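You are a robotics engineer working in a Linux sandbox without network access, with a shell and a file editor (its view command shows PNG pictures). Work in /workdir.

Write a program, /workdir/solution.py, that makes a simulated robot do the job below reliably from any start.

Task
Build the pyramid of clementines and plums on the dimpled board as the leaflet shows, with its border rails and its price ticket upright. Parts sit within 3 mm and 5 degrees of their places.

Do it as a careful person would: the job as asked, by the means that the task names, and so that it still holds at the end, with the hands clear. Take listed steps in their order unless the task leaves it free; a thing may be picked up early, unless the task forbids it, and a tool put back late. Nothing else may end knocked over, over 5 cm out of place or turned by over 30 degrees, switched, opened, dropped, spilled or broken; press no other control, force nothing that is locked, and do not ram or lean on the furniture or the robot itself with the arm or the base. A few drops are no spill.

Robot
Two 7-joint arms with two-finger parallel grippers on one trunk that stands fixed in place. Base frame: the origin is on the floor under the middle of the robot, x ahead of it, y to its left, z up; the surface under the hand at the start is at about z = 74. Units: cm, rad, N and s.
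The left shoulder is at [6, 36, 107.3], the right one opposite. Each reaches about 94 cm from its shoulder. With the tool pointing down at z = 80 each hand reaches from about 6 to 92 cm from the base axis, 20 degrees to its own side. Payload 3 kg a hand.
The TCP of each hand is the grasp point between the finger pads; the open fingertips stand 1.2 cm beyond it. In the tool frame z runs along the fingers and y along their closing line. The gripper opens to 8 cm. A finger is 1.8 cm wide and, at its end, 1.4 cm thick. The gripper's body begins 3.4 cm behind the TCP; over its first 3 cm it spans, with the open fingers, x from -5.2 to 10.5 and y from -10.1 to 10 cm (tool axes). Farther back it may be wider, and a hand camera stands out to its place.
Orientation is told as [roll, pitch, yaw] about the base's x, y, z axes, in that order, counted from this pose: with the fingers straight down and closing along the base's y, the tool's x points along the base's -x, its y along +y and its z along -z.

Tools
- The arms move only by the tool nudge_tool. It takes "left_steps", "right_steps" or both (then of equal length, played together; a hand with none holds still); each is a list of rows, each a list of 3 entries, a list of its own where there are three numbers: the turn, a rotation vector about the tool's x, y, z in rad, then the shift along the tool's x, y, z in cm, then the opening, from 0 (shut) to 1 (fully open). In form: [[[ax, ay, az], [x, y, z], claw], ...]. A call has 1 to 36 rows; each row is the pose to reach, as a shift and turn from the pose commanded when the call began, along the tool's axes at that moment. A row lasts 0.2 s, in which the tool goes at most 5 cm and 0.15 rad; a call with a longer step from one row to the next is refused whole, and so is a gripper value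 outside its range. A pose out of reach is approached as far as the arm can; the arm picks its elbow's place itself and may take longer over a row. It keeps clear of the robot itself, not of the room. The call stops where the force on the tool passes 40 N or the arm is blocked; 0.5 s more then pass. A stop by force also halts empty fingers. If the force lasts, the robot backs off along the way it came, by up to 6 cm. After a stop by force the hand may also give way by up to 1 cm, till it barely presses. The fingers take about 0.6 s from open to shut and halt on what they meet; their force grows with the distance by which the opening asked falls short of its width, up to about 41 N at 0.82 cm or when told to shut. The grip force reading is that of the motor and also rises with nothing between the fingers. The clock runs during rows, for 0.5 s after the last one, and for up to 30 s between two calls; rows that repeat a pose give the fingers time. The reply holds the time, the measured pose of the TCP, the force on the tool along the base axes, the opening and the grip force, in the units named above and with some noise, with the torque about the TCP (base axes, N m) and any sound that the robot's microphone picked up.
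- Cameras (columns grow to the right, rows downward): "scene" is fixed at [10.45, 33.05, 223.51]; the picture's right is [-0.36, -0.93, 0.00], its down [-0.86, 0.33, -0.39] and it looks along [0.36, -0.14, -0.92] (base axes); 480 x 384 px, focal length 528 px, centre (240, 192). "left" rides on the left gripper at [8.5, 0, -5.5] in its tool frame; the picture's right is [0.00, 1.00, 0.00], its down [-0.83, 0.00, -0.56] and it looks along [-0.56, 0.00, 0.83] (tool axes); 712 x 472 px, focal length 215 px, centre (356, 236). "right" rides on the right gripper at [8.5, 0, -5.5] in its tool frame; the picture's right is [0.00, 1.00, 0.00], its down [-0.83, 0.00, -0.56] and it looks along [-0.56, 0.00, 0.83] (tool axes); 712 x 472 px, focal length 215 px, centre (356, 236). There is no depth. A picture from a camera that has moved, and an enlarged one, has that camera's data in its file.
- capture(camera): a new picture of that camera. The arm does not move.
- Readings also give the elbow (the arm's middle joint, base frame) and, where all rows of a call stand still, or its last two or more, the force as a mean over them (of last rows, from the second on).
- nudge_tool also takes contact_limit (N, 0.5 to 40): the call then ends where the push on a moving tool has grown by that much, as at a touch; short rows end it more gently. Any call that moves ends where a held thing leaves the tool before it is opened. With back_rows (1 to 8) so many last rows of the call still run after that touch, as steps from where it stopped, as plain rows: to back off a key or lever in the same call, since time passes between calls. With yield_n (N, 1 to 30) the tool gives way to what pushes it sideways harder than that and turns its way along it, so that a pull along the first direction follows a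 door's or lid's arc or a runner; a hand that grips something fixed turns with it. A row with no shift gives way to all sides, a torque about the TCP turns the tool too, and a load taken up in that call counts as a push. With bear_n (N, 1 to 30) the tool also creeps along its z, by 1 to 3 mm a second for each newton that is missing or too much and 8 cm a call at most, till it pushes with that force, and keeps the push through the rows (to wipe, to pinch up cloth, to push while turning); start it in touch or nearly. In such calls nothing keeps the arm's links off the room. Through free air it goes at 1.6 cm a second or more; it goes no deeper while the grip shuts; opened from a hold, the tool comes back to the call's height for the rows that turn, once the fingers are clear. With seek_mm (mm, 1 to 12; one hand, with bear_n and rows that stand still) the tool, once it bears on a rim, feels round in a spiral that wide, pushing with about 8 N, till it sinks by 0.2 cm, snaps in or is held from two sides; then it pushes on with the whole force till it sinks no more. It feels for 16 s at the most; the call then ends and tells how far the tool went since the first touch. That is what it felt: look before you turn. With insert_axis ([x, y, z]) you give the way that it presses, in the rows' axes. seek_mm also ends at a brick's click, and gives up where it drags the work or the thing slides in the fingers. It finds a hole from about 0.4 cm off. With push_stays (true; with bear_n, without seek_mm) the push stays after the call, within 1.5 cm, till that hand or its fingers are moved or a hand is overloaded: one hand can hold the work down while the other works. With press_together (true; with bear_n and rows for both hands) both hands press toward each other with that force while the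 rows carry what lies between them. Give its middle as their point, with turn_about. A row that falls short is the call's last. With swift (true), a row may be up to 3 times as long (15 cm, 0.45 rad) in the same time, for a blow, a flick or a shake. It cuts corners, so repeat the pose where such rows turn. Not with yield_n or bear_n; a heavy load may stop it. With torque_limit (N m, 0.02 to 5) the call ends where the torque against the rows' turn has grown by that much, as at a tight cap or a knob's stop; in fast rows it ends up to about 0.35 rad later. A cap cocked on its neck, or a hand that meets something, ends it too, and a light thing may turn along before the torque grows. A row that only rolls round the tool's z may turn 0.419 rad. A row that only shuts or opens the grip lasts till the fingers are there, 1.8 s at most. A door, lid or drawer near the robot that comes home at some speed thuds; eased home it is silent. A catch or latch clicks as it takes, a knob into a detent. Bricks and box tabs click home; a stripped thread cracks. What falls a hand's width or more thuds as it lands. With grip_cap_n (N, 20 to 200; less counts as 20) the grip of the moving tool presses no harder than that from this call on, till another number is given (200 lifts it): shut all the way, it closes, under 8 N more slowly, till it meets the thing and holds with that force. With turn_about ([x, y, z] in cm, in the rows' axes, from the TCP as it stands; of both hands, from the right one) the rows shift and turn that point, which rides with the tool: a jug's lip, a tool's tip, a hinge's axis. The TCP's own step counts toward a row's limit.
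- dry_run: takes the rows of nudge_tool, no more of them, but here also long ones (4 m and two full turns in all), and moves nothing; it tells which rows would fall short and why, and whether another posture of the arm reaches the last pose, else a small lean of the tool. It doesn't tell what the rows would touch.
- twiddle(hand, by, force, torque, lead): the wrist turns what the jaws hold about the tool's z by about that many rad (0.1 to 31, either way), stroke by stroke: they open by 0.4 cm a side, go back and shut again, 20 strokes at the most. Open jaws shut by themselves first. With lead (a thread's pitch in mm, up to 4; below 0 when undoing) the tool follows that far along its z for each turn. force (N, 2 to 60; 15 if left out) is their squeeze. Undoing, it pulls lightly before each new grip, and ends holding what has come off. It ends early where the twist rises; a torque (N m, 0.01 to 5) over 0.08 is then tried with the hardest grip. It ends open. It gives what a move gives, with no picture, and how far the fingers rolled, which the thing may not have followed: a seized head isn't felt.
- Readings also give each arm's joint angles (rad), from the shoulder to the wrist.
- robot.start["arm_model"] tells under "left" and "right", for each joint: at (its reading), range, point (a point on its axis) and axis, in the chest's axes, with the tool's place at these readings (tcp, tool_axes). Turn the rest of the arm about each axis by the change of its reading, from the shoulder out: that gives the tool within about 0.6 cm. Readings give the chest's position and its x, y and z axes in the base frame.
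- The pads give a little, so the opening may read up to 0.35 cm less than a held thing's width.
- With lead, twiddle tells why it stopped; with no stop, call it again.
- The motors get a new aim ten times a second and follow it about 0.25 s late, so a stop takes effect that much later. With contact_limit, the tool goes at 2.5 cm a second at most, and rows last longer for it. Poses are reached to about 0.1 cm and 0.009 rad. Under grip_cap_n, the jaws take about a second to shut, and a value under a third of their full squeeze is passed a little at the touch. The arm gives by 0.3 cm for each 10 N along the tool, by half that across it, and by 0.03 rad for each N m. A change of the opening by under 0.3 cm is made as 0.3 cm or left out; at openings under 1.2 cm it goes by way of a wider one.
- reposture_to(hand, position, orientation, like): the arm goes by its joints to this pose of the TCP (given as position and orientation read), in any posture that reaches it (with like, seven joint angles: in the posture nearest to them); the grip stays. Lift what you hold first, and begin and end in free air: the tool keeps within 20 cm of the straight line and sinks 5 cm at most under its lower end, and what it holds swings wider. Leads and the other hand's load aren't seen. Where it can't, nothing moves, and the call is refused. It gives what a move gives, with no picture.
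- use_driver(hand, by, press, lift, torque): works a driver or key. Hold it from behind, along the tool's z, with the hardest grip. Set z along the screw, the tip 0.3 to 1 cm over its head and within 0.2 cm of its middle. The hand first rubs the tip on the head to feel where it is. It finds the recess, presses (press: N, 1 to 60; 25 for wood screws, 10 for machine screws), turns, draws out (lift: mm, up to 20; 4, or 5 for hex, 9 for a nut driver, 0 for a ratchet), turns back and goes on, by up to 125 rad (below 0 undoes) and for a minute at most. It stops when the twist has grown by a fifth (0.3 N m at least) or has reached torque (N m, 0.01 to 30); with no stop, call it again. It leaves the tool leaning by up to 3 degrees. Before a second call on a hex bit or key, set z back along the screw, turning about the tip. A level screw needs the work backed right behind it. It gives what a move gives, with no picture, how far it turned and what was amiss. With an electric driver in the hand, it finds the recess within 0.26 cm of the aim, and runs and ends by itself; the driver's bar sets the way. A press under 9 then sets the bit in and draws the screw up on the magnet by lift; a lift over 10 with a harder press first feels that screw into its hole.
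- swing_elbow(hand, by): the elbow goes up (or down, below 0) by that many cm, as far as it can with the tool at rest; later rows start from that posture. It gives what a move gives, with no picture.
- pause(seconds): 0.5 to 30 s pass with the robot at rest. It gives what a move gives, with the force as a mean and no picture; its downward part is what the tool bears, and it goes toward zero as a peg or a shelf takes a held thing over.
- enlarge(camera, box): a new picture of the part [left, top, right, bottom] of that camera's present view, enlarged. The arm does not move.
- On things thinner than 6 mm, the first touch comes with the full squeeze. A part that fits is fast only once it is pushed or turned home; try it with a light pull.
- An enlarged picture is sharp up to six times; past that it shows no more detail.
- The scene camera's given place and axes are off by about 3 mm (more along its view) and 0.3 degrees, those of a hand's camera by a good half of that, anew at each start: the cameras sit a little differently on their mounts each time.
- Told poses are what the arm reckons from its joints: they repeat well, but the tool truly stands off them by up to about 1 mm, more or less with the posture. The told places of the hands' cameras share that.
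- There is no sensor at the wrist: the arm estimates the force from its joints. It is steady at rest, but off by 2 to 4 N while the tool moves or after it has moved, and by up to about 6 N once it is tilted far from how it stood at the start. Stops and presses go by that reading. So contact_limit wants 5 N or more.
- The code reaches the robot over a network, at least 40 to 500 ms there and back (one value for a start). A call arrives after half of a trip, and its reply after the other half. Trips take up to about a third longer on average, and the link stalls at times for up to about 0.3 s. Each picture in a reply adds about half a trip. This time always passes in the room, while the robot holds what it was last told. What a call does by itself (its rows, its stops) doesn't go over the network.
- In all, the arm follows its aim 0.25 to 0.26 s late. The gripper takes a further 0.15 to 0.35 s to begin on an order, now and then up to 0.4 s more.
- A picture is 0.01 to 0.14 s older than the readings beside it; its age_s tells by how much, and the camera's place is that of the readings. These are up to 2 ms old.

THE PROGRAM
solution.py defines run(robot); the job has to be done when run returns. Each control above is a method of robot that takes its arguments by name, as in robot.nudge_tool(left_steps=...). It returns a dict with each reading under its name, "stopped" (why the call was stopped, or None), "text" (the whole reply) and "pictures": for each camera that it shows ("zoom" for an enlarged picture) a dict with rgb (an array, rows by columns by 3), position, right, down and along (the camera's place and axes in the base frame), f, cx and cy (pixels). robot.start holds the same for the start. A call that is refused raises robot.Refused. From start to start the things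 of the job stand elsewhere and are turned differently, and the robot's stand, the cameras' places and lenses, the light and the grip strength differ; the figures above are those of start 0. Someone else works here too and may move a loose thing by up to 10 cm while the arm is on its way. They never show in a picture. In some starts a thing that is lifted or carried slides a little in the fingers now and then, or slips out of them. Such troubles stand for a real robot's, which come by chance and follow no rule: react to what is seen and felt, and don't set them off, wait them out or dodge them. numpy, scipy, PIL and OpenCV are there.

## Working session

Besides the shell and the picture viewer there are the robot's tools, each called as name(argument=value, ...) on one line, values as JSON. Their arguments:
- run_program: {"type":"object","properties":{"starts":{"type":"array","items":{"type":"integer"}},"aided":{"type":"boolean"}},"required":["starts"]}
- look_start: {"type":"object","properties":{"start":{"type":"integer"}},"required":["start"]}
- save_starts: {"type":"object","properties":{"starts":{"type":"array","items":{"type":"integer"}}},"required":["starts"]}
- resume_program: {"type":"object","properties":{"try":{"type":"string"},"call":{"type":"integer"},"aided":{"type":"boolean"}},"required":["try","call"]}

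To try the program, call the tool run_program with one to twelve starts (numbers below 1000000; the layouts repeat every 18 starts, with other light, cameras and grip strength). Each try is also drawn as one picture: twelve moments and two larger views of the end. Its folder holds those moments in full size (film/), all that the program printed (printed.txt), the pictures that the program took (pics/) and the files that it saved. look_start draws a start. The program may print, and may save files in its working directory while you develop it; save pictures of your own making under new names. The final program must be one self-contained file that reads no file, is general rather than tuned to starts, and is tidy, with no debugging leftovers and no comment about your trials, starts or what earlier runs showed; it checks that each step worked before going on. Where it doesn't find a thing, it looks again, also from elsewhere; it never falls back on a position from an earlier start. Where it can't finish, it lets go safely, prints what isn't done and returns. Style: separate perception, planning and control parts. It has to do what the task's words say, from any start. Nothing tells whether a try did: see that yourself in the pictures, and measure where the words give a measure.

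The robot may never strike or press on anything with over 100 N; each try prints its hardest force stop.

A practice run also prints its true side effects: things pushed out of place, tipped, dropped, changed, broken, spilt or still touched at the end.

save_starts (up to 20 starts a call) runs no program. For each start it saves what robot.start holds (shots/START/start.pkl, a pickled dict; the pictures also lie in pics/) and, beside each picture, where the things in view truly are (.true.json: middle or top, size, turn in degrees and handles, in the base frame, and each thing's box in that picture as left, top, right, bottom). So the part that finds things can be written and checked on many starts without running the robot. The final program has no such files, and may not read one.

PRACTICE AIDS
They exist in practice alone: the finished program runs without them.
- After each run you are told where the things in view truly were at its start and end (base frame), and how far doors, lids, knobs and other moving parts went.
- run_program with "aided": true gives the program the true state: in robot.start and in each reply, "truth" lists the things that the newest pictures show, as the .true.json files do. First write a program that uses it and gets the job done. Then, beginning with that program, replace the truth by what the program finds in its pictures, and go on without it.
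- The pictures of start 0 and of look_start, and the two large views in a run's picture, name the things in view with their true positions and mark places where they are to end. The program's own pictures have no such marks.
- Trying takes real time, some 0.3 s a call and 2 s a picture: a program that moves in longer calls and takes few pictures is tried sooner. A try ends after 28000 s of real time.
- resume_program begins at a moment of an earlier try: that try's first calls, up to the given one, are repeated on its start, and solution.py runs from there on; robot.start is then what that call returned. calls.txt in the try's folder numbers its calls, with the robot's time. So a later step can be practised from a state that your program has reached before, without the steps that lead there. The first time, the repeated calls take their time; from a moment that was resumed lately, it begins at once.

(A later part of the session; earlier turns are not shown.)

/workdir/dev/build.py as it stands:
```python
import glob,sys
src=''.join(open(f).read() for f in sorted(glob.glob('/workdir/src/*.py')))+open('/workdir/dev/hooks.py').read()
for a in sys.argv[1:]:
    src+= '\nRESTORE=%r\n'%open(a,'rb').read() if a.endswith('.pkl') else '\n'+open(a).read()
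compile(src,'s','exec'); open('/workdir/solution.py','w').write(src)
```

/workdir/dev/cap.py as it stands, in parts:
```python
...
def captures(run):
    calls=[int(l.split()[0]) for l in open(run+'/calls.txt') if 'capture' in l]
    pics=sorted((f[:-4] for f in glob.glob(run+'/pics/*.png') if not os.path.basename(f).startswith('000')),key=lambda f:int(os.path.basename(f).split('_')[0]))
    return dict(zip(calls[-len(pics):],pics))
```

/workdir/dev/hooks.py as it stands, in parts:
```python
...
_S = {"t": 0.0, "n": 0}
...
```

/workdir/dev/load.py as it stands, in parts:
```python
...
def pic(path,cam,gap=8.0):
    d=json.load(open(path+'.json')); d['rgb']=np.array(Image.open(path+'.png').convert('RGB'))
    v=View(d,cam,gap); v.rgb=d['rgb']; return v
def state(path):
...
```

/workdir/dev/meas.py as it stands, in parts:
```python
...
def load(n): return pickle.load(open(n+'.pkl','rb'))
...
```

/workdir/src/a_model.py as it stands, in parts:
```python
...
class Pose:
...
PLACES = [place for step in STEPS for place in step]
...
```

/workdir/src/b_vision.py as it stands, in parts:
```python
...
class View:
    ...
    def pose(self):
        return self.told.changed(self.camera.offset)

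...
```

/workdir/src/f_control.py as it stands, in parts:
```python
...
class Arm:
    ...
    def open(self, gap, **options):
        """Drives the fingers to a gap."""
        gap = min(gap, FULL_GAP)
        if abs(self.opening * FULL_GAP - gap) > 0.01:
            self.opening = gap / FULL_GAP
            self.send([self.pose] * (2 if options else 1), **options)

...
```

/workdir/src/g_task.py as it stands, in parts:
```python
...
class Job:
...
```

View /tmp/a.png

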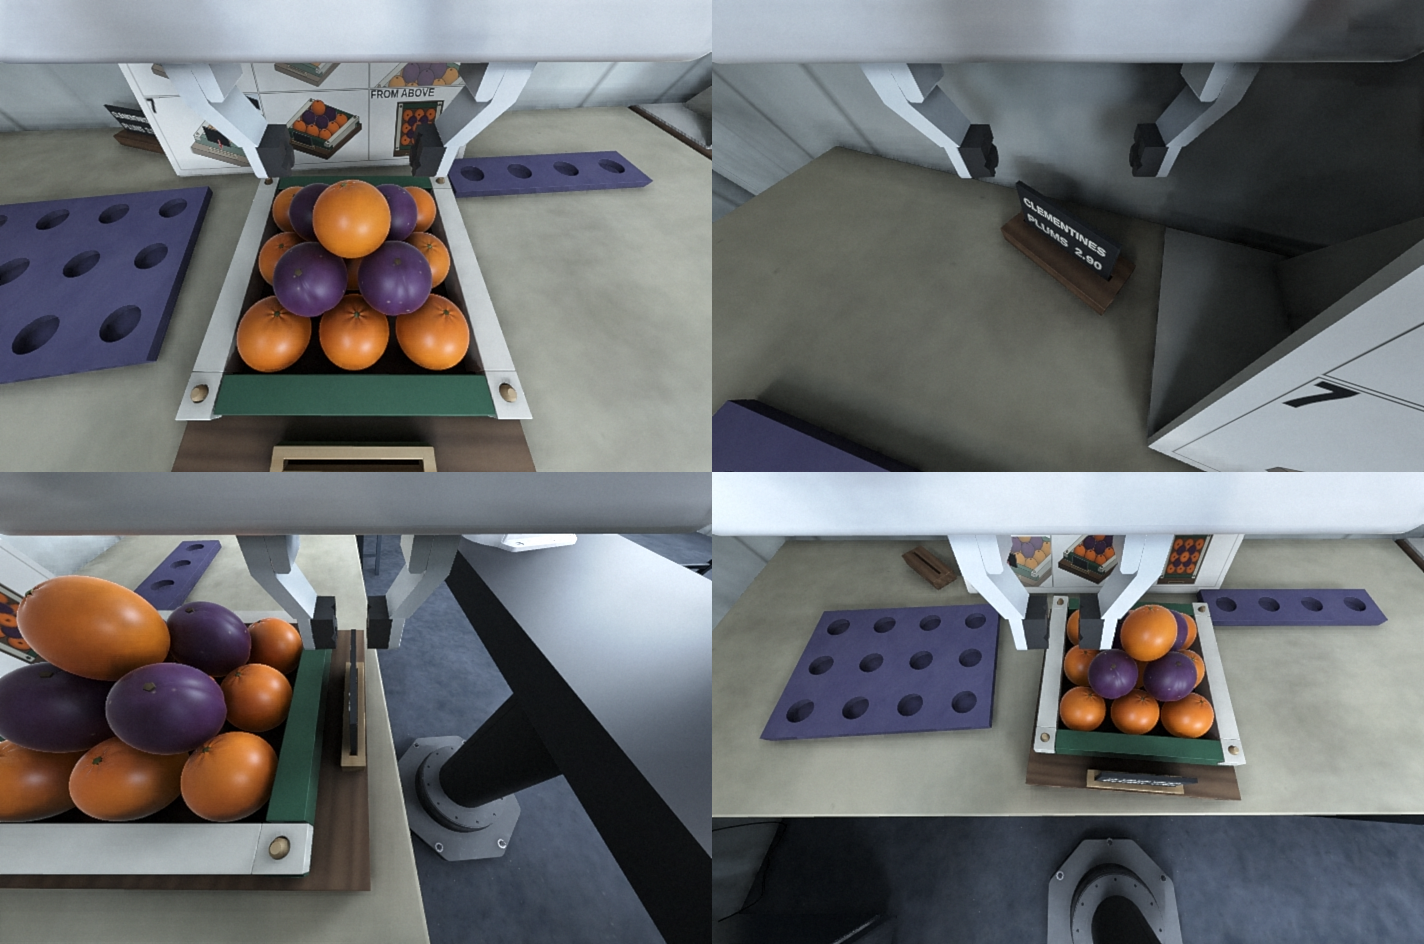

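```bash
cd /workdir && cat >> dev/hooks.py <<'E'
_look, _init = Arm.look, Job.__init__
_J = []
def _job_init(self, robot):
    _init(self, robot); _J.append(self)
def _dump_look(arm):
    view = _look(arm); s = _J[-1].scene
    if s.board:
        d = dict(table=(s.table.pose.p, s.table.pose.R), cams=[(a.camera.offset, a.camera.balance) for a in _J[-1].arms], n=_S["n"], arm=arm.name, gap=arm.gap,
                 things=[(t.kind, t.pose.p, t.pose.R, PLACES.index(t.place) if t.place else None) for t in s.things],
                 holds=[t.hold and (t.hold.p, t.hold.R) for t in s.things])
        with open("looks.pkl", "ab") as f: _pk.dump(d, f)
    return view
Arm.look, Job.__init__ = _dump_look, _job_init
E
cat >> dev/load.py <<'E'
def look(run,n):
    import sys; sys.path.insert(0,'/workdir/dev')
    from cap import captures
    run='/workdir/runs/'+run; f=open(run+'/looks.pkl','rb')
    while True:
        d=pickle.load(f)
        if d['n']>=n: break
    pickle.dump(d,open('/tmp/_s.pkl','wb')); s,cams=state('/tmp/_s.pkl')
    for t,h in zip(s.things,d['holds']): t.hold=h and Pose(*h)
    return s,pic(captures(run)[d['n']],cams[d['arm']],d['gap'])
E
python3 dev/build.py
```

```text
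(no output)
```

run_program(starts=[0,3])

```text
start 0: the program ran to its end; ended at 801 s after 402 calls; force stops 0; side effects: none; picture: runs/019_start0/film.png
truly, at the start (base frame, cm): dimpled display board middle [62.3, 8.2, 76.7], turned -93.0 degrees; green border rail middle [51.6, -25.6, 75.4], turned -84.0 degrees; green border rail middle [57.9, -22.1, 75.4], turned -88.0 degrees; white border rail middle [62.3, -21.3, 75.4], turned -89.0 degrees; white border rail middle [66.4, -21.7, 75.4], turned -90.0 degrees; clementine middle [57.0, 46.3, 77.1], turned -161.0 degrees; clementine middle [57.0, 39.5, 77.1], turned -160.0 degrees; clementine middle [48.3, 40.0, 76.4], turned 46.0 degrees; clementine middle [48.5, 27.6, 76.4], turned -134.0 degrees; clementine middle [63.7, 46.2, 77.1], turned -71.0 degrees; clementine middle [48.9, 48.1, 76.4], turned 1.0 degrees; clementine middle [63.7, 32.6, 77.1], turned 57.0 degrees; clementine middle [63.8, 25.8, 77.1], turned -74.0 degrees; clementine middle [71.9, 56.8, 76.4], turned -7.0 degrees; clementine middle [89.5, 33.2, 76.4], turned 53.0 degrees; plum middle [85.9, -21.3, 76.4], turned -134.0 degrees
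truly, at the end (base frame, cm): dimpled display board middle [59.8, 8.2, 76.7], turned -92.0 degrees; green border rail middle [51.7, 8.6, 77.6], turned -92.0 degrees; green border rail middle [70.4, 7.7, 77.6], turned -93.0 degrees; white border rail middle [61.5, 17.5, 77.6], turned -2.0 degrees; white border rail middle [60.7, -1.2, 77.6], turned -2.0 degrees; clementine middle [55.7, 14.1, 78.4], turned -164.0 degrees; clementine middle [66.7, 7.9, 78.3], turned -102.0 degrees; clementine middle [55.2, 2.7, 78.4], turned -39.0 degrees; clementine middle [60.9, 2.5, 78.3], turned 163.0 degrees; clementine middle [61.1, 8.2, 78.3], turned -74.0 degrees; clementine middle [66.4, 2.4, 78.3], turned -21.0 degrees; clementine middle [61.3, 13.8, 78.3], turned 53.0 degrees; clementine middle [55.5, 8.4, 78.3], turned -44.0 degrees; clementine middle [67.0, 13.6, 78.4], turned -5.0 degrees; clementine middle [61.0, 8.2, 84.2], turned 29.0 degrees; plum middle [64.0, 10.9, 81.2], turned -139.0 degrees
The pyramid is built.
SUMMARY 402 calls 801 s

start 3: the program ran to its end; ended at 788 s after 406 calls; force stops 0; side effects: none; picture: runs/019_start3/film.png
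truly, at the start (base frame, cm): dimpled display board middle [62.0, 5.3, 76.7], turned 87.0 degrees; green border rail middle [52.1, -20.8, 75.4], turned -96.0 degrees; green border rail middle [57.6, -20.6, 75.4], turned -91.0 degrees; white border rail middle [61.7, -22.4, 75.4], turned -90.0 degrees; white border rail middle [67.0, -21.1, 75.4], turned -92.0 degrees; clementine middle [57.0, 46.2, 77.1], turned -161.0 degrees; clementine middle [47.9, 27.7, 76.4], turned -81.0 degrees; clementine middle [57.0, 32.6, 77.1], turned 95.0 degrees; clementine middle [57.0, 25.8, 77.1], turned 13.0 degrees; clementine middle [61.6, 57.1, 76.4], turned 157.0 degrees; clementine middle [51.0, 56.2, 76.4], turned 89.0 degrees; clementine middle [63.7, 32.6, 77.1], turned 57.0 degrees; clementine middle [86.9, 41.2, 76.4], turned 160.0 degrees; clementine middle [48.7, 45.8, 76.4], turned 0.0 degrees; clementine middle [70.6, 39.4, 77.1], turned -90.0 degrees; plum middle [85.3, -38.0, 76.4], turned -163.0 degrees
truly, at the end (base frame, cm): dimpled display board middle [59.9, 5.2, 76.7], turned 87.0 degrees; green border rail middle [49.2, 5.8, 77.6], turned -93.0 degrees; green border rail middle [68.0, 4.8, 77.6], turned -93.0 degrees; white border rail middle [58.1, -4.1, 77.6], turned -3.0 degrees; white border rail middle [59.2, 14.7, 77.6], turned -3.0 degrees; clementine middle [58.7, 5.3, 78.3], turned -166.0 degrees; clementine middle [58.3, -0.3, 78.3], turned -143.0 degrees; clementine middle [59.0, 11.0, 78.3], turned 62.0 degrees; clementine middle [53.1, 5.6, 78.3], turned 38.0 degrees; clementine middle [64.6, 10.6, 78.3], turned 154.0 degrees; clementine middle [58.6, 5.4, 84.4], turned 85.0 degrees; clementine middle [63.9, -0.7, 78.3], turned -153.0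 degrees; clementine middle [53.3, 11.3, 78.3], turned -2.0 degrees; clementine middle [52.8, 0.0, 78.3], turned -122.0 degrees; plum middle [61.3, 2.3, 81.3], turned -168.0 degrees; plum middle [55.7, 2.7, 81.3], turned -7.0 degrees
The pyramid is built.
SUMMARY 406 calls 788 s
```

```bash
cd /workdir; grep -v "== placed\|pinch" runs/019_start3/log.txt | cut -c1-150 | head -32; grep -h -B1 "gripped" runs/019_start[03]/log.txt | grep pinch | cut -d' ' -f7- | tr '\n' '|'; grep -h "follow\|failed\|!" runs/019_start[03]/log.txt | cut -c1-170
```

```text
[8 14]   guesses [0.83, 0.63, 0.62, 0.55]
[11 27]   guesses [0.83, 0.7, 0.69, 0.63]
[11 27]   find board 0.84 [60.49  5.19 74.  ] 86.67
[17 40] calibrated [-0.    0.07 -0.23] [0.   0.12 0.04] [60.6   5.27 74.  ]
[25 61] calibrated [-0.1  -0.05 -0.28] [ 0.02 -0.04  0.02] [60.74  5.33 74.  ]
[25 61] found [('clementine', [57.0, 32.5, 77.2]), ('clementine', [70.5, 39.3, 77.0]), ('clementine', [47.8, 27.6, 76.5])]
[25 61] survey [69.8   5.89 74.  ] [79.2   5.86 74.  ] [60.74  5.33 74.  ] 86.47 missing 0
[25 61]  seize green rail [ 52.32 -19.04  76.45] yaw 84 lean [-0.  0.] gap 3.2 hold [1.8  0.   2.45] cost 0.78
[28 74]   loose green rail 1.0 True [-0.   -0.01 -0.  ]
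[30 79]   gripped 1.92 [-0.02  0.04  0.03]
[31 80]  put [0.  9.4 2.2] [51.47  7.71 78.65] yaw 86 lean [0. 0.] gap 2.7 hold [1.8  0.   2.45] cost 0.01
[34 86]   held 1.0 [-0.   -0.04 -0.09] [0.01 0.27 0.08]
[37 93]   held 1.0 [-0.   -0.01  0.03] [ 0.    0.09 -0.13]
[37 93]   seated [ 0.02 -0.02  0.06] 0.23
[40 96]   sits green rail 1.0 1.0 0.02 0.26
[40 96] pull [-2.1 -0.  -0. ]
[40 96]  seize green rail [51.21  4.   78.69] yaw -93 lean [0. 0.] gap 4.0 hold [1.8  0.   2.45] cost 0.79
[47 116]   gripped 1.92 [ 0.   -0.03  0.02]
[51 121]  seize green rail [ 57.72 -18.83  76.8 ] yaw 89 lean [-0.  0.] gap 2.7 hold [1.8 0.  2.8] cost 4.42
[55 134]   loose green rail 1.0 True [-0.01  0.01 -0.  ]
[55 134]  seize green rail [ 57.69 -20.62  76.8 ] yaw 88 lean [-0.  0.] gap 2.7 hold [0.  0.  2.8] cost 3.84
[57 136]   loose green rail 0.97 True [ 0.   -0.02 -0.  ]
[59 142]   gripped 1.92 [0.04 0.01 0.  ]
[60 143]  put [ 0.  -9.4  2.2] [67.89  4.71 79.03] yaw 86 lean [0. 0.] gap 2.7 hold [0.  0.  2.8] cost 0.45
[63 149]   held 0.96 [ 0.   -0.07 -0.07] [ 0.04  0.5  -0.12]
[66 156]   held 1.0 [0.05 0.01 0.05] [ 0.04 -0.23 -0.11]
[66 156]   seated [0.09 0.02 0.02] 0.19
[69 159]   sits green rail 1.0 1.0 0.05 0.65
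[69 159]  seize white rail [ 61.77 -20.62  76.45] yaw 89 lean [0. 0.] gap 3.2 hold [1.8  0.   2.45] cost 0.70
[73 166]   loose white rail 1.0 True [-0.02  0.03  0.  ]
[75 171]   gripped 1.92 [ 0.04 -0.05 -0.04]
[76 172]  put [-9.4  0.   2.2] [56.28 -3.95 78.69] yaw 176 lean [0. 0.] gap 2.7 hold [1.8  0.   2.45] cost 0.38
pinch 4.78 4.52 28.6|pinch 4.78 4.82 3.7|pinch 4.78 4.84 5.3|pinch 4.78 4.86 3.8|pinch 4.78 4.84 5.4|pinch 4.62 4.78 5.9|pinch 4.78 4.86 3.4|pinch 4.78 4.88 4.6|pinch 4.94 4.84 6.8|pinch 4.94 4.78 3.8|pinch 4.94 4.78 3.6|pinch 4.62 4.72 3.9|pinch 4.78 4.82 3.3|pinch 4.94 4.84 6.0|pinch 4.78 4.78 6.4|pinch 4.62 4.72 9.4|pinch 4.78 4.8 6.2|pinch 4.78 4.86 4.9|pinch 4.78 4.84 3.5|pinch 4.78 4.88 3.7|pinch 4.94 4.76 7.4|pinch 4.78 4.84 6.0|pinch 4.94 4.82 5.7|pinch 4.62 4.72 5.7|pinch 4.94 4.8 4.7|pinch 4.78 4.76 4.7|pinch 4.94 4.82 5.0|pinch 4.62 4.76 7.4|[109 245]    ! left the held thing left the tool; the commanded pose is now the  [] off [ 0.    0.01 -0.04] F [-0.1, 0.0, -0.1] gap 4.52
[129 276]    ! left the held thing left the tool; the commanded pose is now the  [] off [ 0.   -0.01  0.01] F [-0.5, -0.7, -0.4] gap 4.52
[148 308]    ! left the held thing left the tool; the commanded pose is now the  [] off [ 0.01  0.   -0.01] F [-0.4, -0.1, 1.4] gap 4.84
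[114 246]    ! left the held thing left the tool; the commanded pose is now the  [] off [ 0.02  0.03 -0.02] F [1.3, -1.3, -0.9] gap 4.78
[329 630]    ! right the held thing left the tool; the commanded pose is now the  [] off [-0.01  0.01  0.  ] F [-0.8, 0.1, 0.3] gap 4.76
[370 711]    ! left the held thing left the tool; the commanded pose is now the  [] off [ 0.   -0.01  0.  ] F [-1.0, -1.0, 0.5] gap 4.52
```

```bash
cd /workdir && awk -F'[][ ]' '$2>=96 && $2<=152' runs/019_start0/log.txt | cut -c1-170; echo; awk -F'[][ ]' '$2>=360 && $2<=376' runs/019_start3/log.txt | cut -c1-170; sed -n 100,114p runs/019_start0/calls.txt
```

```text
[97 217]   sits white rail 1.0 1.0 0.09 0.26
[97 217] == placed 4 setbacks 0 missing 0
[97 217]  seize clementine [63.64 25.69 77.75] yaw -45 lean [0. 0.] gap 7.2 hold [0.  0.  0.5] cost 0.29
[105 239]     pinch 5.1 5.2 0.0
[107 242]     pinch 4.94 5.0 0.1
[109 245]    ! left the held thing left the tool; the commanded pose is now the  [] off [ 0.    0.01 -0.04] F [-0.1, 0.0, -0.1] gap 4.52
[110 245]     pinch 4.78 4.52 28.6
[110 245]   gripped 4.52 [ 0.04 -0.04 -0.05]
[111 248]  put [ 0.   -5.6   4.31] [55.51  8.32 78.91] yaw -17 lean [0. 0.] gap 5.6 hold [0.  0.  0.5] cost 0.36
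[119 259] == placed 5 setbacks 0 missing 0
[119 259]  seize clementine [48.42 27.56 76.99] yaw -14 lean [0. 0.] gap 7.2 hold [0.  0.  0.5] cost 0.01
[125 270]     pinch 5.1 5.22 0.0
[127 273]     pinch 4.94 5.02 0.0
[129 276]    ! left the held thing left the tool; the commanded pose is now the  [] off [ 0.   -0.01  0.01] F [-0.5, -0.7, -0.4] gap 4.52
[130 276]     pinch 4.78 4.82 3.7
[130 276]   gripped 4.82 [0.01 0.04 0.05]
[131 279]  put [5.6  0.   4.31] [60.66  2.38 78.91] yaw -77 lean [0. 0.] gap 5.6 hold [0.  0.  0.5] cost 0.43
[139 292] == placed 6 setbacks 0 missing 0
[139 292]  seize clementine [63.61 32.48 77.71] yaw -75 lean [0. 0.] gap 7.2 hold [0.  0.  0.5] cost 0.01
[144 302]     pinch 5.1 5.22 0.1
[146 305]     pinch 4.94 5.02 0.2
[148 308]    ! left the held thing left the tool; the commanded pose is now the  [] off [ 0.01  0.   -0.01] F [-0.4, -0.1, 1.4] gap 4.84
[149 308]     pinch 4.78 4.84 5.3
[149 308]   gripped 4.84 [0.07 0.01 0.01]
[150 311]  put [-5.6   0.    4.31] [61.21 13.64 78.89] yaw -77 lean [0. 0.] gap 5.6 hold [0.  0.  0.5] cost 0.11

[366 706]     pinch 5.1 5.0 0.4
[368 709]     pinch 4.94 4.92 0.4
[370 711]    ! left the held thing left the tool; the commanded pose is now the  [] off [ 0.   -0.01  0.  ] F [-1.0, -1.0, 0.5] gap 4.52
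[371 711]     pinch 4.78 4.76 0.6
[373 716]     pinch 4.62 4.76 7.4
[373 716]   gripped 4.76 [-0.01 -0.04 -0.02]
[374 717]  put [ 0.    0.   10.22] [58.67  5.28 84.85] yaw -3 lean [0. 0.] gap 5.6 hold [0.  0.  0.5] cost 0.31
100 231.6 s nudge_tool
101 232.8 s nudge_tool
102 233.7 s nudge_tool
103 233.8 s capture
104 237.4 s nudge_tool
105 239.2 s nudge_tool
106 240.5 s nudge_tool
107 242.1 s nudge_tool
108 243.3 s nudge_tool
109 244.6 s nudge_tool
110 246.6 s pause
111 248.0 s nudge_tool
112 249.2 s nudge_tool
113 252.2 s nudge_tool
114 252.3 s capture
```

```bash
cd /workdir && cat > dev/x4.py <<'E'
def _run(robot):
    def go(g,rows=1,**o):
        r=robot.nudge_tool(left_steps=[[[0,0,0],[0,0,0],g/8]]*rows,**o)
        return "%.2f/%.1f%s"%(r["left_finger_gap"],r["left_finger_force"],"!" if r["stopped"] else "")
    def wait():
        r=robot.pause(seconds=0.5); return "%.2f/%.1f"%(r["left_finger_gap"],r["left_finger_force"])
    for name,rows,o in (("cap2",2,dict(grip_cap_n=20)),("plain1",1,{}),("lift1",1,dict(grip_cap_n=200)),("plain2",2,{})):
        for start,g in ((5.26,4.78),(5.26,4.78),(5.26,4.78),(5.1,4.78),(5.1,4.78),(5.1,4.7),(5.1,4.7),(5.8,4.7),(5.8,4.7)):
            print(name,start,g,go(start),"->",go(g,rows,**o),wait(),wait(),go(g),wait())
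    go(7.2)
E
python3 dev/build.py dev/x4.py
```

```text
(no output)
```

resume_program(try="019_start0", call=104)

```text
start 0: the program ran to its end; ended at 470 s after 217 calls; force stops 0; side effects: none; picture: runs/020_start0/film.png
truly, at the start (base frame, cm): dimpled display board middle [62.3, 8.2, 76.7], turned -93.0 degrees; green border rail middle [51.6, -25.6, 75.4], turned -84.0 degrees; green border rail middle [57.9, -22.1, 75.4], turned -88.0 degrees; white border rail middle [62.3, -21.3, 75.4], turned -89.0 degrees; white border rail middle [66.4, -21.7, 75.4], turned -90.0 degrees; clementine middle [57.0, 46.3, 77.1], turned -161.0 degrees; clementine middle [57.0, 39.5, 77.1], turned -160.0 degrees; clementine middle [48.3, 40.0, 76.4], turned 46.0 degrees; clementine middle [48.5, 27.6, 76.4], turned -134.0 degrees; clementine middle [63.7, 46.2, 77.1], turned -71.0 degrees; clementine middle [48.9, 48.1, 76.4], turned 1.0 degrees; clementine middle [63.7, 32.6, 77.1], turned 57.0 degrees; clementine middle [63.8, 25.8, 77.1], turned -74.0 degrees; clementine middle [71.9, 56.8, 76.4], turned -7.0 degrees; clementine middle [89.5, 33.2, 76.4], turned 53.0 degrees; plum middle [85.9, -21.3, 76.4], turned -134.0 degrees
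truly, at the end (base frame, cm): dimpled display board middle [59.8, 8.2, 76.7], turned -92.0 degrees; green border rail middle [51.7, 8.6, 77.6], turned -92.0 degrees; green border rail middle [70.4, 7.7, 77.6], turned -93.0 degrees; white border rail middle [61.5, 17.5, 77.6], turned -2.0 degrees; white border rail middle [60.7, -1.2, 77.6], turned -2.0 degrees; clementine middle [57.0, 46.2, 77.1], turned -163.0 degrees; clementine middle [57.0, 39.4, 77.1], turned -162.0 degrees; clementine middle [48.3, 40.0, 76.4], turned 46.0 degrees; clementine middle [48.5, 27.6, 76.4], turned -134.0 degrees; clementine middle [63.8, 46.2, 77.1], turned -73.0 degrees; clementine middle [48.9, 48.1, 76.4], turned 1.0 degrees; clementine middle [63.7, 32.7, 77.1], turned 52.0 degrees; clementine middle [63.7, 25.8, 77.1], turned -78.0 degrees; clementine middle [71.9, 56.8, 76.4], turned -7.0 degrees; clementine middle [89.5, 33.2, 76.4], turned 53.0 degrees; plum middle [85.9, -21.3, 76.4], turned -134.0 degrees

SUMMARY 217 calls 0 s
```

```bash
cd /workdir && cat runs/020_start0/log.txt; python3 dev/build.py
```

```text
cap2 5.26 4.78 5.22/0.3 -> 4.52/29.3! 4.52/28.7 4.52/29.1 4.52/29.0 4.52/28.9
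cap2 5.26 4.78 5.22/0.0 -> 4.52/28.6! 4.52/28.6 4.52/29.0 4.52/29.3 4.52/28.5
cap2 5.26 4.78 5.22/0.0 -> 4.52/28.8! 4.52/28.4 4.52/28.5 4.52/28.8 4.52/28.7
cap2 5.1 4.78 5.12/0.1 -> 4.52/29.1! 4.52/28.7 4.52/28.9 4.52/28.2 4.52/28.6
cap2 5.1 4.78 5.12/0.1 -> 4.52/28.2! 4.86/12.6 4.80/0.0 4.84/4.0 4.84/3.4
cap2 5.1 4.7 5.14/0.1 -> 4.82/4.1 4.82/4.5 4.82/3.6 4.82/4.0 4.82/3.7
cap2 5.1 4.7 5.12/0.0 -> 4.80/3.4 4.80/3.8 4.80/4.3 4.80/4.3 4.80/3.9
cap2 5.8 4.7 5.80/0.1 -> 4.76/4.6! 4.78/5.3 4.78/5.5 4.78/4.9 4.78/4.8
cap2 5.8 4.7 5.78/0.2 -> 4.76/4.7! 4.78/5.7 4.78/5.4 4.78/5.2 4.78/5.5
plain1 5.26 4.78 5.28/0.0 -> 4.84/2.2 4.84/3.4 4.84/2.3 4.84/2.8 4.84/2.6
plain1 5.26 4.78 5.24/0.0 -> 4.82/3.3 4.82/2.7 4.82/2.8 4.82/3.5 4.82/3.4
plain1 5.26 4.78 5.22/0.1 -> 4.52/28.6! 4.86/2.2 4.52/27.8 4.76/9.8 4.82/0.0
plain1 5.1 4.78 5.12/0.2 -> 4.52/28.9! 4.88/2.5 4.52/28.8 4.56/29.7 4.82/4.0
plain1 5.1 4.78 5.12/0.0 -> 4.52/28.7! 4.84/3.6 4.84/2.9 4.84/3.3 4.84/3.1
plain1 5.1 4.7 5.34/0.1 -> 4.82/11.1 4.70/1.7 4.78/5.6 4.78/5.7 4.78/5.9
plain1 5.1 4.7 5.08/0.0 -> 4.80/4.7 4.80/4.9 4.80/4.8 4.80/4.3 4.80/4.7
plain1 5.8 4.7 5.80/0.0 -> 4.74/15.0 4.78/5.3 4.78/5.2 4.78/5.3 4.78/5.3
plain1 5.8 4.7 5.80/0.1 -> 4.76/3.5! 4.78/5.3 4.78/5.3 4.78/5.5 4.78/4.7
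lift1 5.26 4.78 5.28/0.0 -> 4.84/2.8 4.84/2.7 4.84/2.5 4.84/2.9 4.84/2.2
lift1 5.26 4.78 5.24/0.1 -> 4.84/3.1 4.84/3.3 4.84/3.1 4.84/3.5 4.84/3.1
lift1 5.26 4.78 5.24/0.1 -> 4.82/3.8 4.82/3.5 4.82/3.5 4.82/3.7 4.82/3.8
lift1 5.1 4.78 5.12/0.1 -> 4.52/29.2 4.88/2.0 4.84/3.4 4.84/3.3 4.84/3.6
lift1 5.1 4.78 5.14/0.0 -> 4.82/3.7 4.82/3.7 4.82/3.4 4.82/3.9 4.82/4.1
lift1 5.1 4.7 5.12/0.0 -> 4.82/4.0 4.82/3.6 4.82/4.1 4.82/4.3 4.82/4.3
lift1 5.1 4.7 5.12/0.0 -> 4.82/3.3 4.82/4.2 4.82/4.1 4.82/4.4 4.82/4.0
lift1 5.8 4.7 5.82/0.1 -> 4.82/3.8 4.82/4.0 4.82/3.8 4.82/4.0 4.82/4.4
lift1 5.8 4.7 5.82/0.2 -> 4.82/4.0 4.82/4.0 4.82/4.2 4.82/4.2 4.82/4.2
plain2 5.26 4.78 5.22/0.1 -> 4.52/28.9! 4.86/4.2 4.84/3.3 4.84/3.4 4.84/3.0
plain2 5.26 4.78 5.24/0.0 -> 4.82/3.4 4.82/4.0 4.82/3.5 4.82/3.5 4.82/3.5
plain2 5.26 4.78 5.22/0.1 -> 4.52/29.0! 4.86/1.9 4.84/3.8 4.84/3.2 4.84/3.3
plain2 5.1 4.78 5.14/0.0 -> 4.82/3.5 4.82/4.0 4.82/3.6 4.82/4.2 4.82/4.0
plain2 5.1 4.78 5.12/0.1 -> 4.56/29.8 4.86/1.5 4.52/29.4 4.84/2.8 4.84/3.6
plain2 5.1 4.7 5.14/0.0 -> 4.52/32.4! 4.50/32.1 4.50/31.2 4.50/32.0 4.50/31.1
plain2 5.1 4.7 5.10/0.1 -> 4.80/4.6 4.80/4.3 4.80/4.3 4.80/4.6 4.80/4.8
plain2 5.8 4.7 5.80/0.0 -> 4.82/4.1 4.82/4.5 4.82/4.5 4.82/4.8 4.82/4.6
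plain2 5.8 4.7 5.82/0.1 -> 4.82/4.2 4.82/4.4 4.82/4.2 4.82/4.1 4.82/4.3
```

```bash
cd /workdir && grep -A7 "seize plum" runs/019_start0/log.txt | grep "seize\|pinch" | cut -c1-110; grep -A7 "seize plum" runs/019_start3/log.txt | grep "pinch" | cut -c1-60 | tr '\n' '|'; cat runs/016_start0/log.txt | cut -c1-200 | head -30
```

```text
[272 532]  seize plum [ 74.03 -21.88  77.61] yaw 45 lean [0. 0.] gap 7.2 hold [0.  0.  0.5] cost 0.29
[278 552]     pinch 5.1 5.16 0.0
[280 554]     pinch 4.94 4.78 3.8
[288 567]  seize plum [ 74.04 -28.69  77.75] yaw 90 lean [0. 0.] gap 7.2 hold [0.  0.  0.5] cost 0.01
[294 581]     pinch 5.1 5.2 0.1
[296 583]     pinch 4.94 4.78 3.6
[305 599]  seize plum [ 84.67 -41.51  76.83] yaw 45 lean [8. 8.] gap 7.2 hold [0.  0.  0.5] cost 0.71
[312 617]     pinch 5.1 5.18 0.0
[314 619]     pinch 4.94 4.98 0.1
[316 622]     pinch 4.78 4.82 1.9
[318 624]     pinch 4.62 4.72 3.9
[329 642]  seize plum [ 85.24 -21.27  77.11] yaw 49 lean [16. 12.] gap 7.9 hold [-0.04 -0.37  0.55] cost 2.21
[337 661]     pinch 5.1 5.12 0.0
[339 664]     pinch 4.94 4.94 1.0
[341 666]     pinch 4.78 4.82 3.3
[353 690]  seize clementine [88.51 33.9  77.06] yaw 22 lean [12. -5.] gap 7.9 hold [-0.27 -0.99  0.7 ] cost 3.
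[285 553]     pinch 5.1 5.24 0.1|[287 555]     pinch 4.94 4.94 0.7|[289 558]     pinch 4.78 4.8 2.9|[291 560]     pinch 4.62 4.72 5.7|[306 590]     pinch 5.1 5.22 0.0|[308 592]     pinch 4.94 4.8 4.7|[325 625]     pinch 5.1 5.1 0.0|[327 628]     pinch 4.94 4.92 1.1|[330 630]     pinch 4.78 4.76 4.7|[347 665]     pinch 5.1 5.08 0.2|[349 668]     pinch 4.94 4.82 5.0|[244 501] MODE 0 [ 74.1  -21.75  76.95]
[245 501] shut t 503.6 gap 4.38 force 17.6 [0.6, -0.3, -0.3] None
[246 501]  wait t 505.1 gap 4.18 force 17.7 [0.5, -0.2, -0.3] None
[247 501]  wait t 506.7 gap 4.16 force 17.6 [0.5, -0.3, -0.4] None
[254 517] MODE 1 [ 74.2  -28.59  77.08]
[255 517] pre t 519.0 gap 5.3 force 0.0 [1.4, 0.0, -0.7] None
[256 517] shut t 520.4 gap 4.4 force 15.9 [3.2, -0.4, -1.0] None
[257 517]  wait t 521.9 gap 4.0 force 17.0 [2.8, 1.1, -0.8] None
[258 517]  wait t 523.5 gap 3.92 force 17.2 [2.8, 1.2, -0.8] None
[264 534] MODE 2 [ 84.87 -41.41  76.34]
[265 534] to 5.30 t 536.2 gap 5.36 force 0.2 [-1.2, 0.2, -0.3] None
[266 534] to 4.95 t 538.1 gap 4.92 force 0.1 [-1.3, 0.2, -0.3] None
[267 534] to 4.60 t 539.0 gap 4.66 force 2.2 [-1.2, 0.2, -0.3] None
[268 534] to 4.25 t 540.4 gap 4.4 force 10.0 [-1.3, 0.2, -0.3] None
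[269 534]  wait t 541.9 gap 4.4 force 9.8 [-1.3, 0.2, -0.2] None
[270 534]  wait t 543.5 gap 4.4 force 9.9 [-1.3, 0.2, -0.2] None
```

```bash
cd /workdir && sed -n 273,281p runs/019_start0/calls.txt; cat > dev/x4.py <<'E'
def _run(robot):
    def go(g,rows=1,**o):
        r=robot.nudge_tool(right_steps=[[[0,0,0],[0,0,0],g/8]]*rows,**o)
        return "%.2f/%.1f%s"%(r["right_finger_gap"],r["right_finger_force"],"!" if r["stopped"] else "")
    def wait():
        r=robot.pause(seconds=0.5); return "%.2f/%.1f"%(r["right_finger_gap"],r["right_finger_force"])
    for start,g,n in ((7.2,4.6,4),(5.8,4.6,4),(5.8,4.5,4),(5.3,4.78,5),(5.3,4.7,4),(5.8,4.6,2)):
        for _ in range(n):
            print(start,g,go(start),"->",go(g),wait(),wait(),go(g),wait())
    go(7.2)
E
python3 dev/build.py dev/x4.py
```

```text
273 538.9 s nudge_tool
274 545.2 s nudge_tool
275 546.6 s nudge_tool
276 546.6 s capture
277 550.1 s nudge_tool
278 551.9 s nudge_tool
279 553.1 s nudge_tool
280 554.5 s nudge_tool
281 555.9 s nudge_tool
```

resume_program(try="019_start0", call=277)

```text
start 0: the program ran to its end; ended at 691 s after 139 calls; force stops 0; side effects: py plum10 broken; picture: runs/021_start0/film.png
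truly, at the start (base frame, cm): dimpled display board middle [62.3, 8.2, 76.7], turned -93.0 degrees; green border rail middle [51.6, -25.6, 75.4], turned -84.0 degrees; green border rail middle [57.9, -22.1, 75.4], turned -88.0 degrees; white border rail middle [62.3, -21.3, 75.4], turned -89.0 degrees; white border rail middle [66.4, -21.7, 75.4], turned -90.0 degrees; clementine middle [57.0, 46.3, 77.1], turned -161.0 degrees; clementine middle [57.0, 39.5, 77.1], turned -160.0 degrees; clementine middle [48.3, 40.0, 76.4], turned 46.0 degrees; clementine middle [48.5, 27.6, 76.4], turned -134.0 degrees; clementine middle [63.7, 46.2, 77.1], turned -71.0 degrees; clementine middle [48.9, 48.1, 76.4], turned 1.0 degrees; clementine middle [63.7, 32.6, 77.1], turned 57.0 degrees; clementine middle [63.8, 25.8, 77.1], turned -74.0 degrees; clementine middle [71.9, 56.8, 76.4], turned -7.0 degrees; clementine middle [89.5, 33.2, 76.4], turned 53.0 degrees; plum middle [85.9, -21.3, 76.4], turned -134.0 degrees
truly, at the end (base frame, cm): dimpled display board middle [59.8, 8.2, 76.7], turned -92.0 degrees; green border rail middle [51.7, 8.6, 77.6], turned -92.0 degrees; green border rail middle [70.4, 7.7, 77.6], turned -93.0 degrees; white border rail middle [61.5, 17.5, 77.6], turned -2.0 degrees; white border rail middle [60.7, -1.2, 77.6], turned -2.0 degrees; clementine middle [55.8, 14.0, 78.3], turned -164.0 degrees; clementine middle [66.7, 7.9, 78.3], turned -102.0 degrees; clementine middle [55.2, 3.0, 78.4], turned -37.0 degrees; clementine middle [60.9, 2.5, 78.3], turned 164.0 degrees; clementine middle [61.1, 8.3, 78.3], turned -74.0 degrees; clementine middle [66.4, 2.4, 78.3], turned -17.0 degrees; clementine middle [61.3, 13.8, 78.3], turned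 53.0 degrees; clementine middle [55.5, 8.4, 78.3], turned -44.0 degrees; clementine middle [66.9, 13.6, 78.3], turned -7.0 degrees; clementine middle [89.5, 33.2, 76.4], turned 53.0 degrees; plum middle [85.9, -21.3, 76.4], turned -134.0 degrees

SUMMARY 139 calls 0 s
```

```bash
cd /workdir && cat $(ls -d runs/*_start0 | tail -1)/log.txt; python3 dev/build.py
```

```text
7.2 4.6 7.16/0.0 -> 4.72/6.1 4.72/6.1 4.72/5.9 4.72/6.0 4.72/6.1
7.2 4.6 7.20/0.0 -> 4.74/5.8 4.74/4.9 4.74/5.5 4.74/5.4 4.74/4.9
7.2 4.6 7.24/0.1 -> 4.70/6.1 4.58/0.2 4.58/0.1 4.58/0.4! 4.58/0.6
7.2 4.6 7.20/0.1 -> 4.58/0.1 4.58/0.2 4.58/0.1 4.58/0.1 4.58/0.5
5.8 4.6 5.80/0.0 -> 4.58/0.1 4.58/0.1 4.58/0.1 4.58/0.1 4.58/0.1
5.8 4.6 5.80/0.1 -> 4.58/0.0 4.58/0.1 4.58/0.1 4.58/0.1 4.58/0.1
5.8 4.6 5.80/0.1 -> 4.58/0.1 4.58/0.1 4.58/0.1 4.58/0.1 4.58/0.1
5.8 4.6 5.80/0.0 -> 4.58/0.1 4.58/0.0 4.58/0.0 4.58/0.0 4.58/0.1
5.8 4.5 5.80/0.1 -> 4.52/1.3 4.52/0.6 4.52/1.2 4.52/0.6 4.52/1.1
5.8 4.5 5.82/0.0 -> 4.36/3.8 4.36/4.1 4.36/4.5 4.36/4.0 4.36/3.9
5.8 4.5 5.76/0.2 -> 4.48/1.0! 4.48/1.4 4.48/1.3 4.48/1.6 4.48/1.7
5.8 4.5 5.80/0.0 -> 4.52/1.3 4.52/1.0 4.52/0.4 4.52/0.7 4.52/0.9
5.3 4.78 5.32/0.1 -> 4.80/0.1 4.80/0.1 4.80/0.1 4.80/0.1 4.80/0.0
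5.3 4.78 5.32/0.1 -> 4.80/0.0 4.80/0.0 4.80/0.1 4.80/0.0 4.80/0.0
5.3 4.78 5.32/0.0 -> 4.80/0.0 4.80/0.1 4.80/0.0 4.80/0.1 4.80/0.1
5.3 4.78 5.32/0.0 -> 4.80/0.0 4.80/0.0 4.80/0.0 4.80/0.1 4.80/0.2
5.3 4.78 5.32/0.1 -> 4.80/0.1 4.80/0.0 4.80/0.1 4.80/0.1 4.80/0.1
5.3 4.7 5.32/0.0 -> 4.72/0.1 4.72/0.1 4.72/0.0 4.72/0.1 4.72/0.0
5.3 4.7 5.32/0.0 -> 4.72/0.0 4.72/0.1 4.72/0.0 4.72/0.1 4.72/0.1
5.3 4.7 5.32/0.1 -> 4.72/0.0 4.72/0.1 4.72/0.1 4.72/0.1 4.72/0.1
5.3 4.7 5.32/0.1 -> 4.72/0.1 4.72/0.0 4.72/0.0 4.72/0.0 4.72/0.1
5.8 4.6 5.80/0.0 -> 4.60/0.1 4.60/0.1 4.60/0.2 4.60/0.1 4.60/0.0
5.8 4.6 5.80/0.1 -> 4.60/0.0 4.60/0.0 4.60/0.1 4.60/0.0 4.60/0.1
```

```bash
cd /workdir && for s in 0 5 9 12 17; do echo -n "$s: "; awk '/ take /{k=$4} /gripped/{printf "%s:%s ", substr(k,1,2), $4}' runs/015_start$s/log.txt; echo; done; cat dev/x3.py; ls runs/021_start0; cat runs/021_start0/printed.txt | head
```

```text
0: gr:1.92 gr:1.92 gr:1.92 wh:1.92 wh:1.92 cl:4.6 cl:4.6 cl:4.64 cl:4.62 cl:4.68 cl:4.62 cl:4.62 cl:4.64 cl:4.68 pl:4.42 pl:4.42 pl:4.32 pl:4.54 cl:4.66 ti:0.32 
5: gr:1.92 wh:1.92 wh:1.92 gr:1.95 wh:1.95 wh:1.95 cl:4.62 cl:4.58 cl:4.63 cl:4.66 cl:4.62 cl:4.56 cl:4.63 cl:4.63 cl:4.63 pl:4.56 pl:4.54 pl:4.58 pl:4.51 cl:4.68 ti:0.34 
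9: gr:1.92 gr:1.92 gr:1.94 wh:1.92 wh:1.94 cl:4.64 cl:4.62 cl:4.64 cl:4.67 cl:4.66 cl:4.67 cl:4.66 cl:4.66 cl:4.62 pl:4.53 pl:4.54 pl:4.58 pl:4.56 cl:4.64 
12: gr:1.95 gr:1.95 gr:1.96 wh:1.96 wh:1.96 cl:4.59 cl:4.62 cl:4.63 cl:4.66 cl:4.61 cl:4.66 cl:4.65 cl:4.63 cl:4.63 pl:4.47 pl:4.56 pl:4.61 pl:4.54 cl:4.61 ti:0.35 
17: gr:1.92 gr:1.95 wh:1.95 wh:1.94 cl:4.65 cl:4.69 cl:4.68 cl:4.65 cl:4.67 cl:4.62 cl:4.65 cl:4.65 cl:4.69 pl:4.52 pl:4.58 pl:4.52 pl:4.59 cl:4.64 ti:0.34 
def _run(robot):
    job = Job(robot); restore(job); sc = job.scene
    place = sc.empty(PLACES)[0]; target = sc.board.pose @ place.pose
    def say(tag, r, arm):
        arm.read(r); note(tag, "t", r["t"], "gap", arm.gap, "force", r[arm.name + "_finger_force"], r[arm.name + "_contact_force"], r["stopped"])
    def rows(arm, o, n=2, **kw):
        arm.opening = o
        return robot.nudge_tool(**{arm.name + "_steps": [[[0, 0, 0], [0, 0, 0], o]] * n}, **kw)
    done = []
    for mode in range(3):
        thing, arm, move = job.choose([t for t in sc.loose("plum") if t not in done], target); done.append(thing)
        job.enter(arm, move); sc.track_loose(arm.look(), thing)
        move = plan_take(sc.space(thing), arm.side, thing, target, job.bias(arm), move); job.enter(arm, move); arm.creep(move.stance)
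        note("MODE", mode, thing.pose.p)
        if mode == 0:
            say("shut", rows(arm, 0.0, grip_cap_n=20), arm)
        elif mode == 1:
            say("pre", rows(arm, 5.3 / 8, grip_cap_n=20), arm)
            say("shut", rows(arm, 0.0, grip_cap_n=20), arm)
        else:
            for g in (5.3, 4.95, 4.6, 4.25):
                say("to %.2f" % g, rows(arm, g / 8, grip_cap_n=20), arm)
        for k in range(2): say(" wait", robot.pause(seconds=1.0), arm)
        arm.open(move.gap); job.leave(arm, move)
calls.txt
film
film.png
log.txt
printed.txt
solution.py

SUMMARY 139 calls 0 s
```

```bash
cd /workdir && cat > dev/x4.py <<'E'
def _run(robot):
    import time
    rng=np.random.default_rng(0)
    def go(gs,dz=0,**o):
        r=robot.nudge_tool(left_steps=[[[0,0,0],[0,0,dz],g/8] for g in gs],**o)
        return (r["left_finger_gap"],r["left_finger_force"],bool(r["stopped"]),r["t"])
    def wait():
        r=robot.pause(seconds=0.5); return (r["left_finger_gap"],r["left_finger_force"],False,r["t"])
    out=[]; sign=1
    for rep in range(8):
        for mode in ("pure","moving","ramp"):
            for g in (5.3,4.86,4.78,4.70,4.62,4.54):
                a=go([6.0])
                if mode=="pure": b=go([g])
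                elif mode=="moving": sign=-sign; b=go([g],0.06*sign)
                else: b=go(list(np.linspace(6.0,g,7)[1:]))
                out.append((mode,g,a,b,wait(),wait(),wait()))
    _pk.dump(out,open("grips.pkl","wb"))
    go([7.2])
E
python3 dev/build.py dev/x4.py
```

```text
(no output)
```

resume_program(try="019_start0", call=104)

```text
start 0: the program ran to its end; ended at 1056 s after 721 calls; force stops 0; side effects: none; picture: runs/022_start0/film.png
truly, at the start (base frame, cm): dimpled display board middle [62.3, 8.2, 76.7], turned -93.0 degrees; green border rail middle [51.6, -25.6, 75.4], turned -84.0 degrees; green border rail middle [57.9, -22.1, 75.4], turned -88.0 degrees; white border rail middle [62.3, -21.3, 75.4], turned -89.0 degrees; white border rail middle [66.4, -21.7, 75.4], turned -90.0 degrees; clementine middle [57.0, 46.3, 77.1], turned -161.0 degrees; clementine middle [57.0, 39.5, 77.1], turned -160.0 degrees; clementine middle [48.3, 40.0, 76.4], turned 46.0 degrees; clementine middle [48.5, 27.6, 76.4], turned -134.0 degrees; clementine middle [63.7, 46.2, 77.1], turned -71.0 degrees; clementine middle [48.9, 48.1, 76.4], turned 1.0 degrees; clementine middle [63.7, 32.6, 77.1], turned 57.0 degrees; clementine middle [63.8, 25.8, 77.1], turned -74.0 degrees; clementine middle [71.9, 56.8, 76.4], turned -7.0 degrees; clementine middle [89.5, 33.2, 76.4], turned 53.0 degrees; plum middle [85.9, -21.3, 76.4], turned -134.0 degrees
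truly, at the end (base frame, cm): dimpled display board middle [59.8, 8.2, 76.7], turned -92.0 degrees; green border rail middle [51.7, 8.6, 77.6], turned -92.0 degrees; green border rail middle [70.4, 7.7, 77.6], turned -93.0 degrees; white border rail middle [61.5, 17.5, 77.6], turned -2.0 degrees; white border rail middle [60.7, -1.2, 77.6], turned -2.0 degrees; clementine middle [57.0, 46.3, 77.1], turned -166.0 degrees; clementine middle [57.0, 39.5, 77.1], turned -166.0 degrees; clementine middle [48.5, 27.6, 76.4], turned -134.0 degrees; clementine middle [63.8, 46.3, 77.1], turned -76.0 degrees; clementine middle [63.7, 32.7, 77.1], turned 52.0 degrees; clementine middle [63.8, 25.9, 77.1], turned -78.0 degrees; clementine middle [71.9, 56.8, 76.4], turned -7.0 degrees; clementine middle [89.5, 33.2, 76.4], turned 53.0 degrees; plum middle [85.9, -21.3, 76.4], turned -134.0 degrees; plum middle [73.9, -21.8, 77.1], turned -5.0 degrees; plum middle [74.0, -28.7, 77.1], turned 67.0 degrees

SUMMARY 721 calls 0 s
```

```bash
cd /workdir && python3 dev/build.py; python3 - <<'E'
import pickle,glob
D=pickle.load(open(sorted(glob.glob('runs/*/grips.pkl'))[-1],'rb'))
for mode in ("pure","moving","ramp"):
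    for g in (5.3,4.86,4.78,4.70,4.62,4.54):
        rows=[d for d in D if d[0]==mode and d[1]==g]
        def f(d):
            s=d[3:]; gs=[x[0] for x in s]
            if max(gs)-min(gs)<0.03: return "%.2f/%.0f%s"%(gs[-1],s[-1][1],"!" if s[0][2] else "")
            return "["+" ".join("%.2f/%.0f%s"%(x[0],x[1],"!" if x[2] else "") for x in s)+"]"
        print(mode,g,*[f(d) for d in rows])
print([round(d[3][3]-d[2][3],2) for d in D[:18]], sorted(set(d[2][0] for d in D)))
E
```

```text
pure 5.3 5.32/0 5.32/0 5.32/0 5.32/0 5.32/0 5.32/0 5.32/0 5.32/0
pure 4.86 4.88/3! 4.76/6 4.76/6 4.76/6 4.78/6 4.76/6 4.78/7 4.88/2!
pure 4.78 4.86/3 4.82/3 4.84/3 4.84/3 4.84/3 4.84/3 4.84/3 4.84/3
pure 4.7 4.80/6 4.82/4 [4.70/22 4.50/30 4.50/30 4.50/30] 4.50/31! [4.52/32! 4.48/32 4.48/32 4.48/32] [4.72/13 5.68/0 4.80/5 4.80/4] [4.72/13 4.78/6 4.78/6 4.78/5] [4.56/34! 4.48/32 4.48/32 4.48/31]
pure 4.62 4.76/7 4.76/6 4.76/6 4.76/7 4.76/7 4.76/6 4.76/6 4.76/6
pure 4.54 4.76/8 4.74/7 4.74/8 4.74/8 4.74/7 4.76/8 4.74/8 4.74/8
moving 5.3 5.26/0 5.34/0 5.34/0 5.34/0 5.34/0 5.24/0 5.34/0 5.34/0
moving 4.86 4.90/1 4.88/1 4.88/2 4.88/1 4.88/2 4.88/2 4.88/2 4.88/2
moving 4.78 4.86/3 4.84/2 4.84/3 4.84/2 4.84/3 4.84/3 4.84/3 4.84/3
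moving 4.7 4.78/5 4.50/30! [4.74/14 4.50/31 4.50/31 4.50/31] [4.62/35 4.50/31 4.50/31 4.50/31] [4.72/14 4.78/5 4.78/6 4.78/5] 4.78/5! [4.60/36! 4.48/32 4.48/32 4.48/32] [4.56/33! 4.78/6 4.78/6 4.78/5]
moving 4.62 4.76/7 4.76/7 4.76/7 4.76/6 4.76/7 4.76/6 4.76/7 4.76/6
moving 4.54 4.76/7 4.74/8 4.76/8 4.74/7 4.74/8 4.74/7 4.74/8 4.74/7
ramp 5.3 5.24/0 5.34/0 5.24/0 5.34/0 5.34/0 5.34/0 5.34/0 5.34/0
ramp 4.86 4.88/1 4.88/2 4.88/1 4.88/2 4.88/2 5.04/0 4.88/2 4.88/2
ramp 4.78 4.82/4 4.84/3 4.80/5 [4.52/28! 4.84/12 4.84/4 4.84/3] 4.84/3 4.78/6! 4.80/5 4.84/3
ramp 4.7 4.76/5 [4.72/14 4.50/31 4.50/31 4.50/31] 4.76/6 [4.76/13 4.48/32 4.48/32 4.48/32] 4.78/6 4.76/6 4.80/4 4.78/6
ramp 4.62 4.76/6 4.76/7 4.76/6 4.76/7 4.76/6 4.76/7 4.76/7 4.76/6
ramp 4.54 4.72/10 4.72/9 4.72/9 4.72/10 4.72/10 4.72/9 4.72/9 4.72/9
[1.2, 1.3, 1.4, 1.1, 1.0, 0.9, 1.0, 1.2, 1.0, 1.0, 1.1, 1.1, 1.8, 1.7, 2.3, 2.4, 2.0, 1.9] [5.96, 5.98, 6.0, 6.02, 6.04]
```

```bash
cd /workdir && python3 - <<'E'
import json,collections
S=collections.defaultdict(list)
for i in range(18):
    for t in json.load(open(f'/workdir/shots/{i}/pics/000_scene.true.json'))['things']:
        if t['name'] in('plum','clementine'): S[t['name']].append(tuple(t['size']))
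for k in S: print(k,collections.Counter(S[k]).most_common(8))
E
cat > dev/x4.py <<'E'
def _run(robot):
    def go(g,rows=1,**o):
        r=robot.nudge_tool(right_steps=[[[0,0,0],[0,0,0],g/8]]*rows,**o)
        return "%.2f/%.0f%s"%(r["right_finger_gap"],r["right_finger_force"],"!" if r["stopped"] else "")
    def wait(s=1.0):
        r=robot.pause(seconds=s); return "%.2f/%.1f"%(r["right_finger_gap"],r["right_finger_force"])
    for start,g,n in ((5.9,4.5,10),(7.2,4.5,6),(5.9,4.42,10),(7.9,4.42,6),(5.9,4.5,1),(5.9,4.3,4),(5.9,4.5,1),(5.9,4.2,3),(5.9,4.5,1),(5.9,4.1,3),(5.9,4.5,1),(5.9,4.0,3),(5.9,4.5,1)):
        L=[]
        for _ in range(n):
            go(start); L.append(go(g)+">"+wait(1.0 if _ else 10))
        print(start,g,*L)
    go(7.2)
E
python3 dev/build.py dev/x4.py
```

```text
clementine [((5.0, 5.0, 5.0), 180)]
plum [((5.0, 5.0, 5.0), 18)]
```

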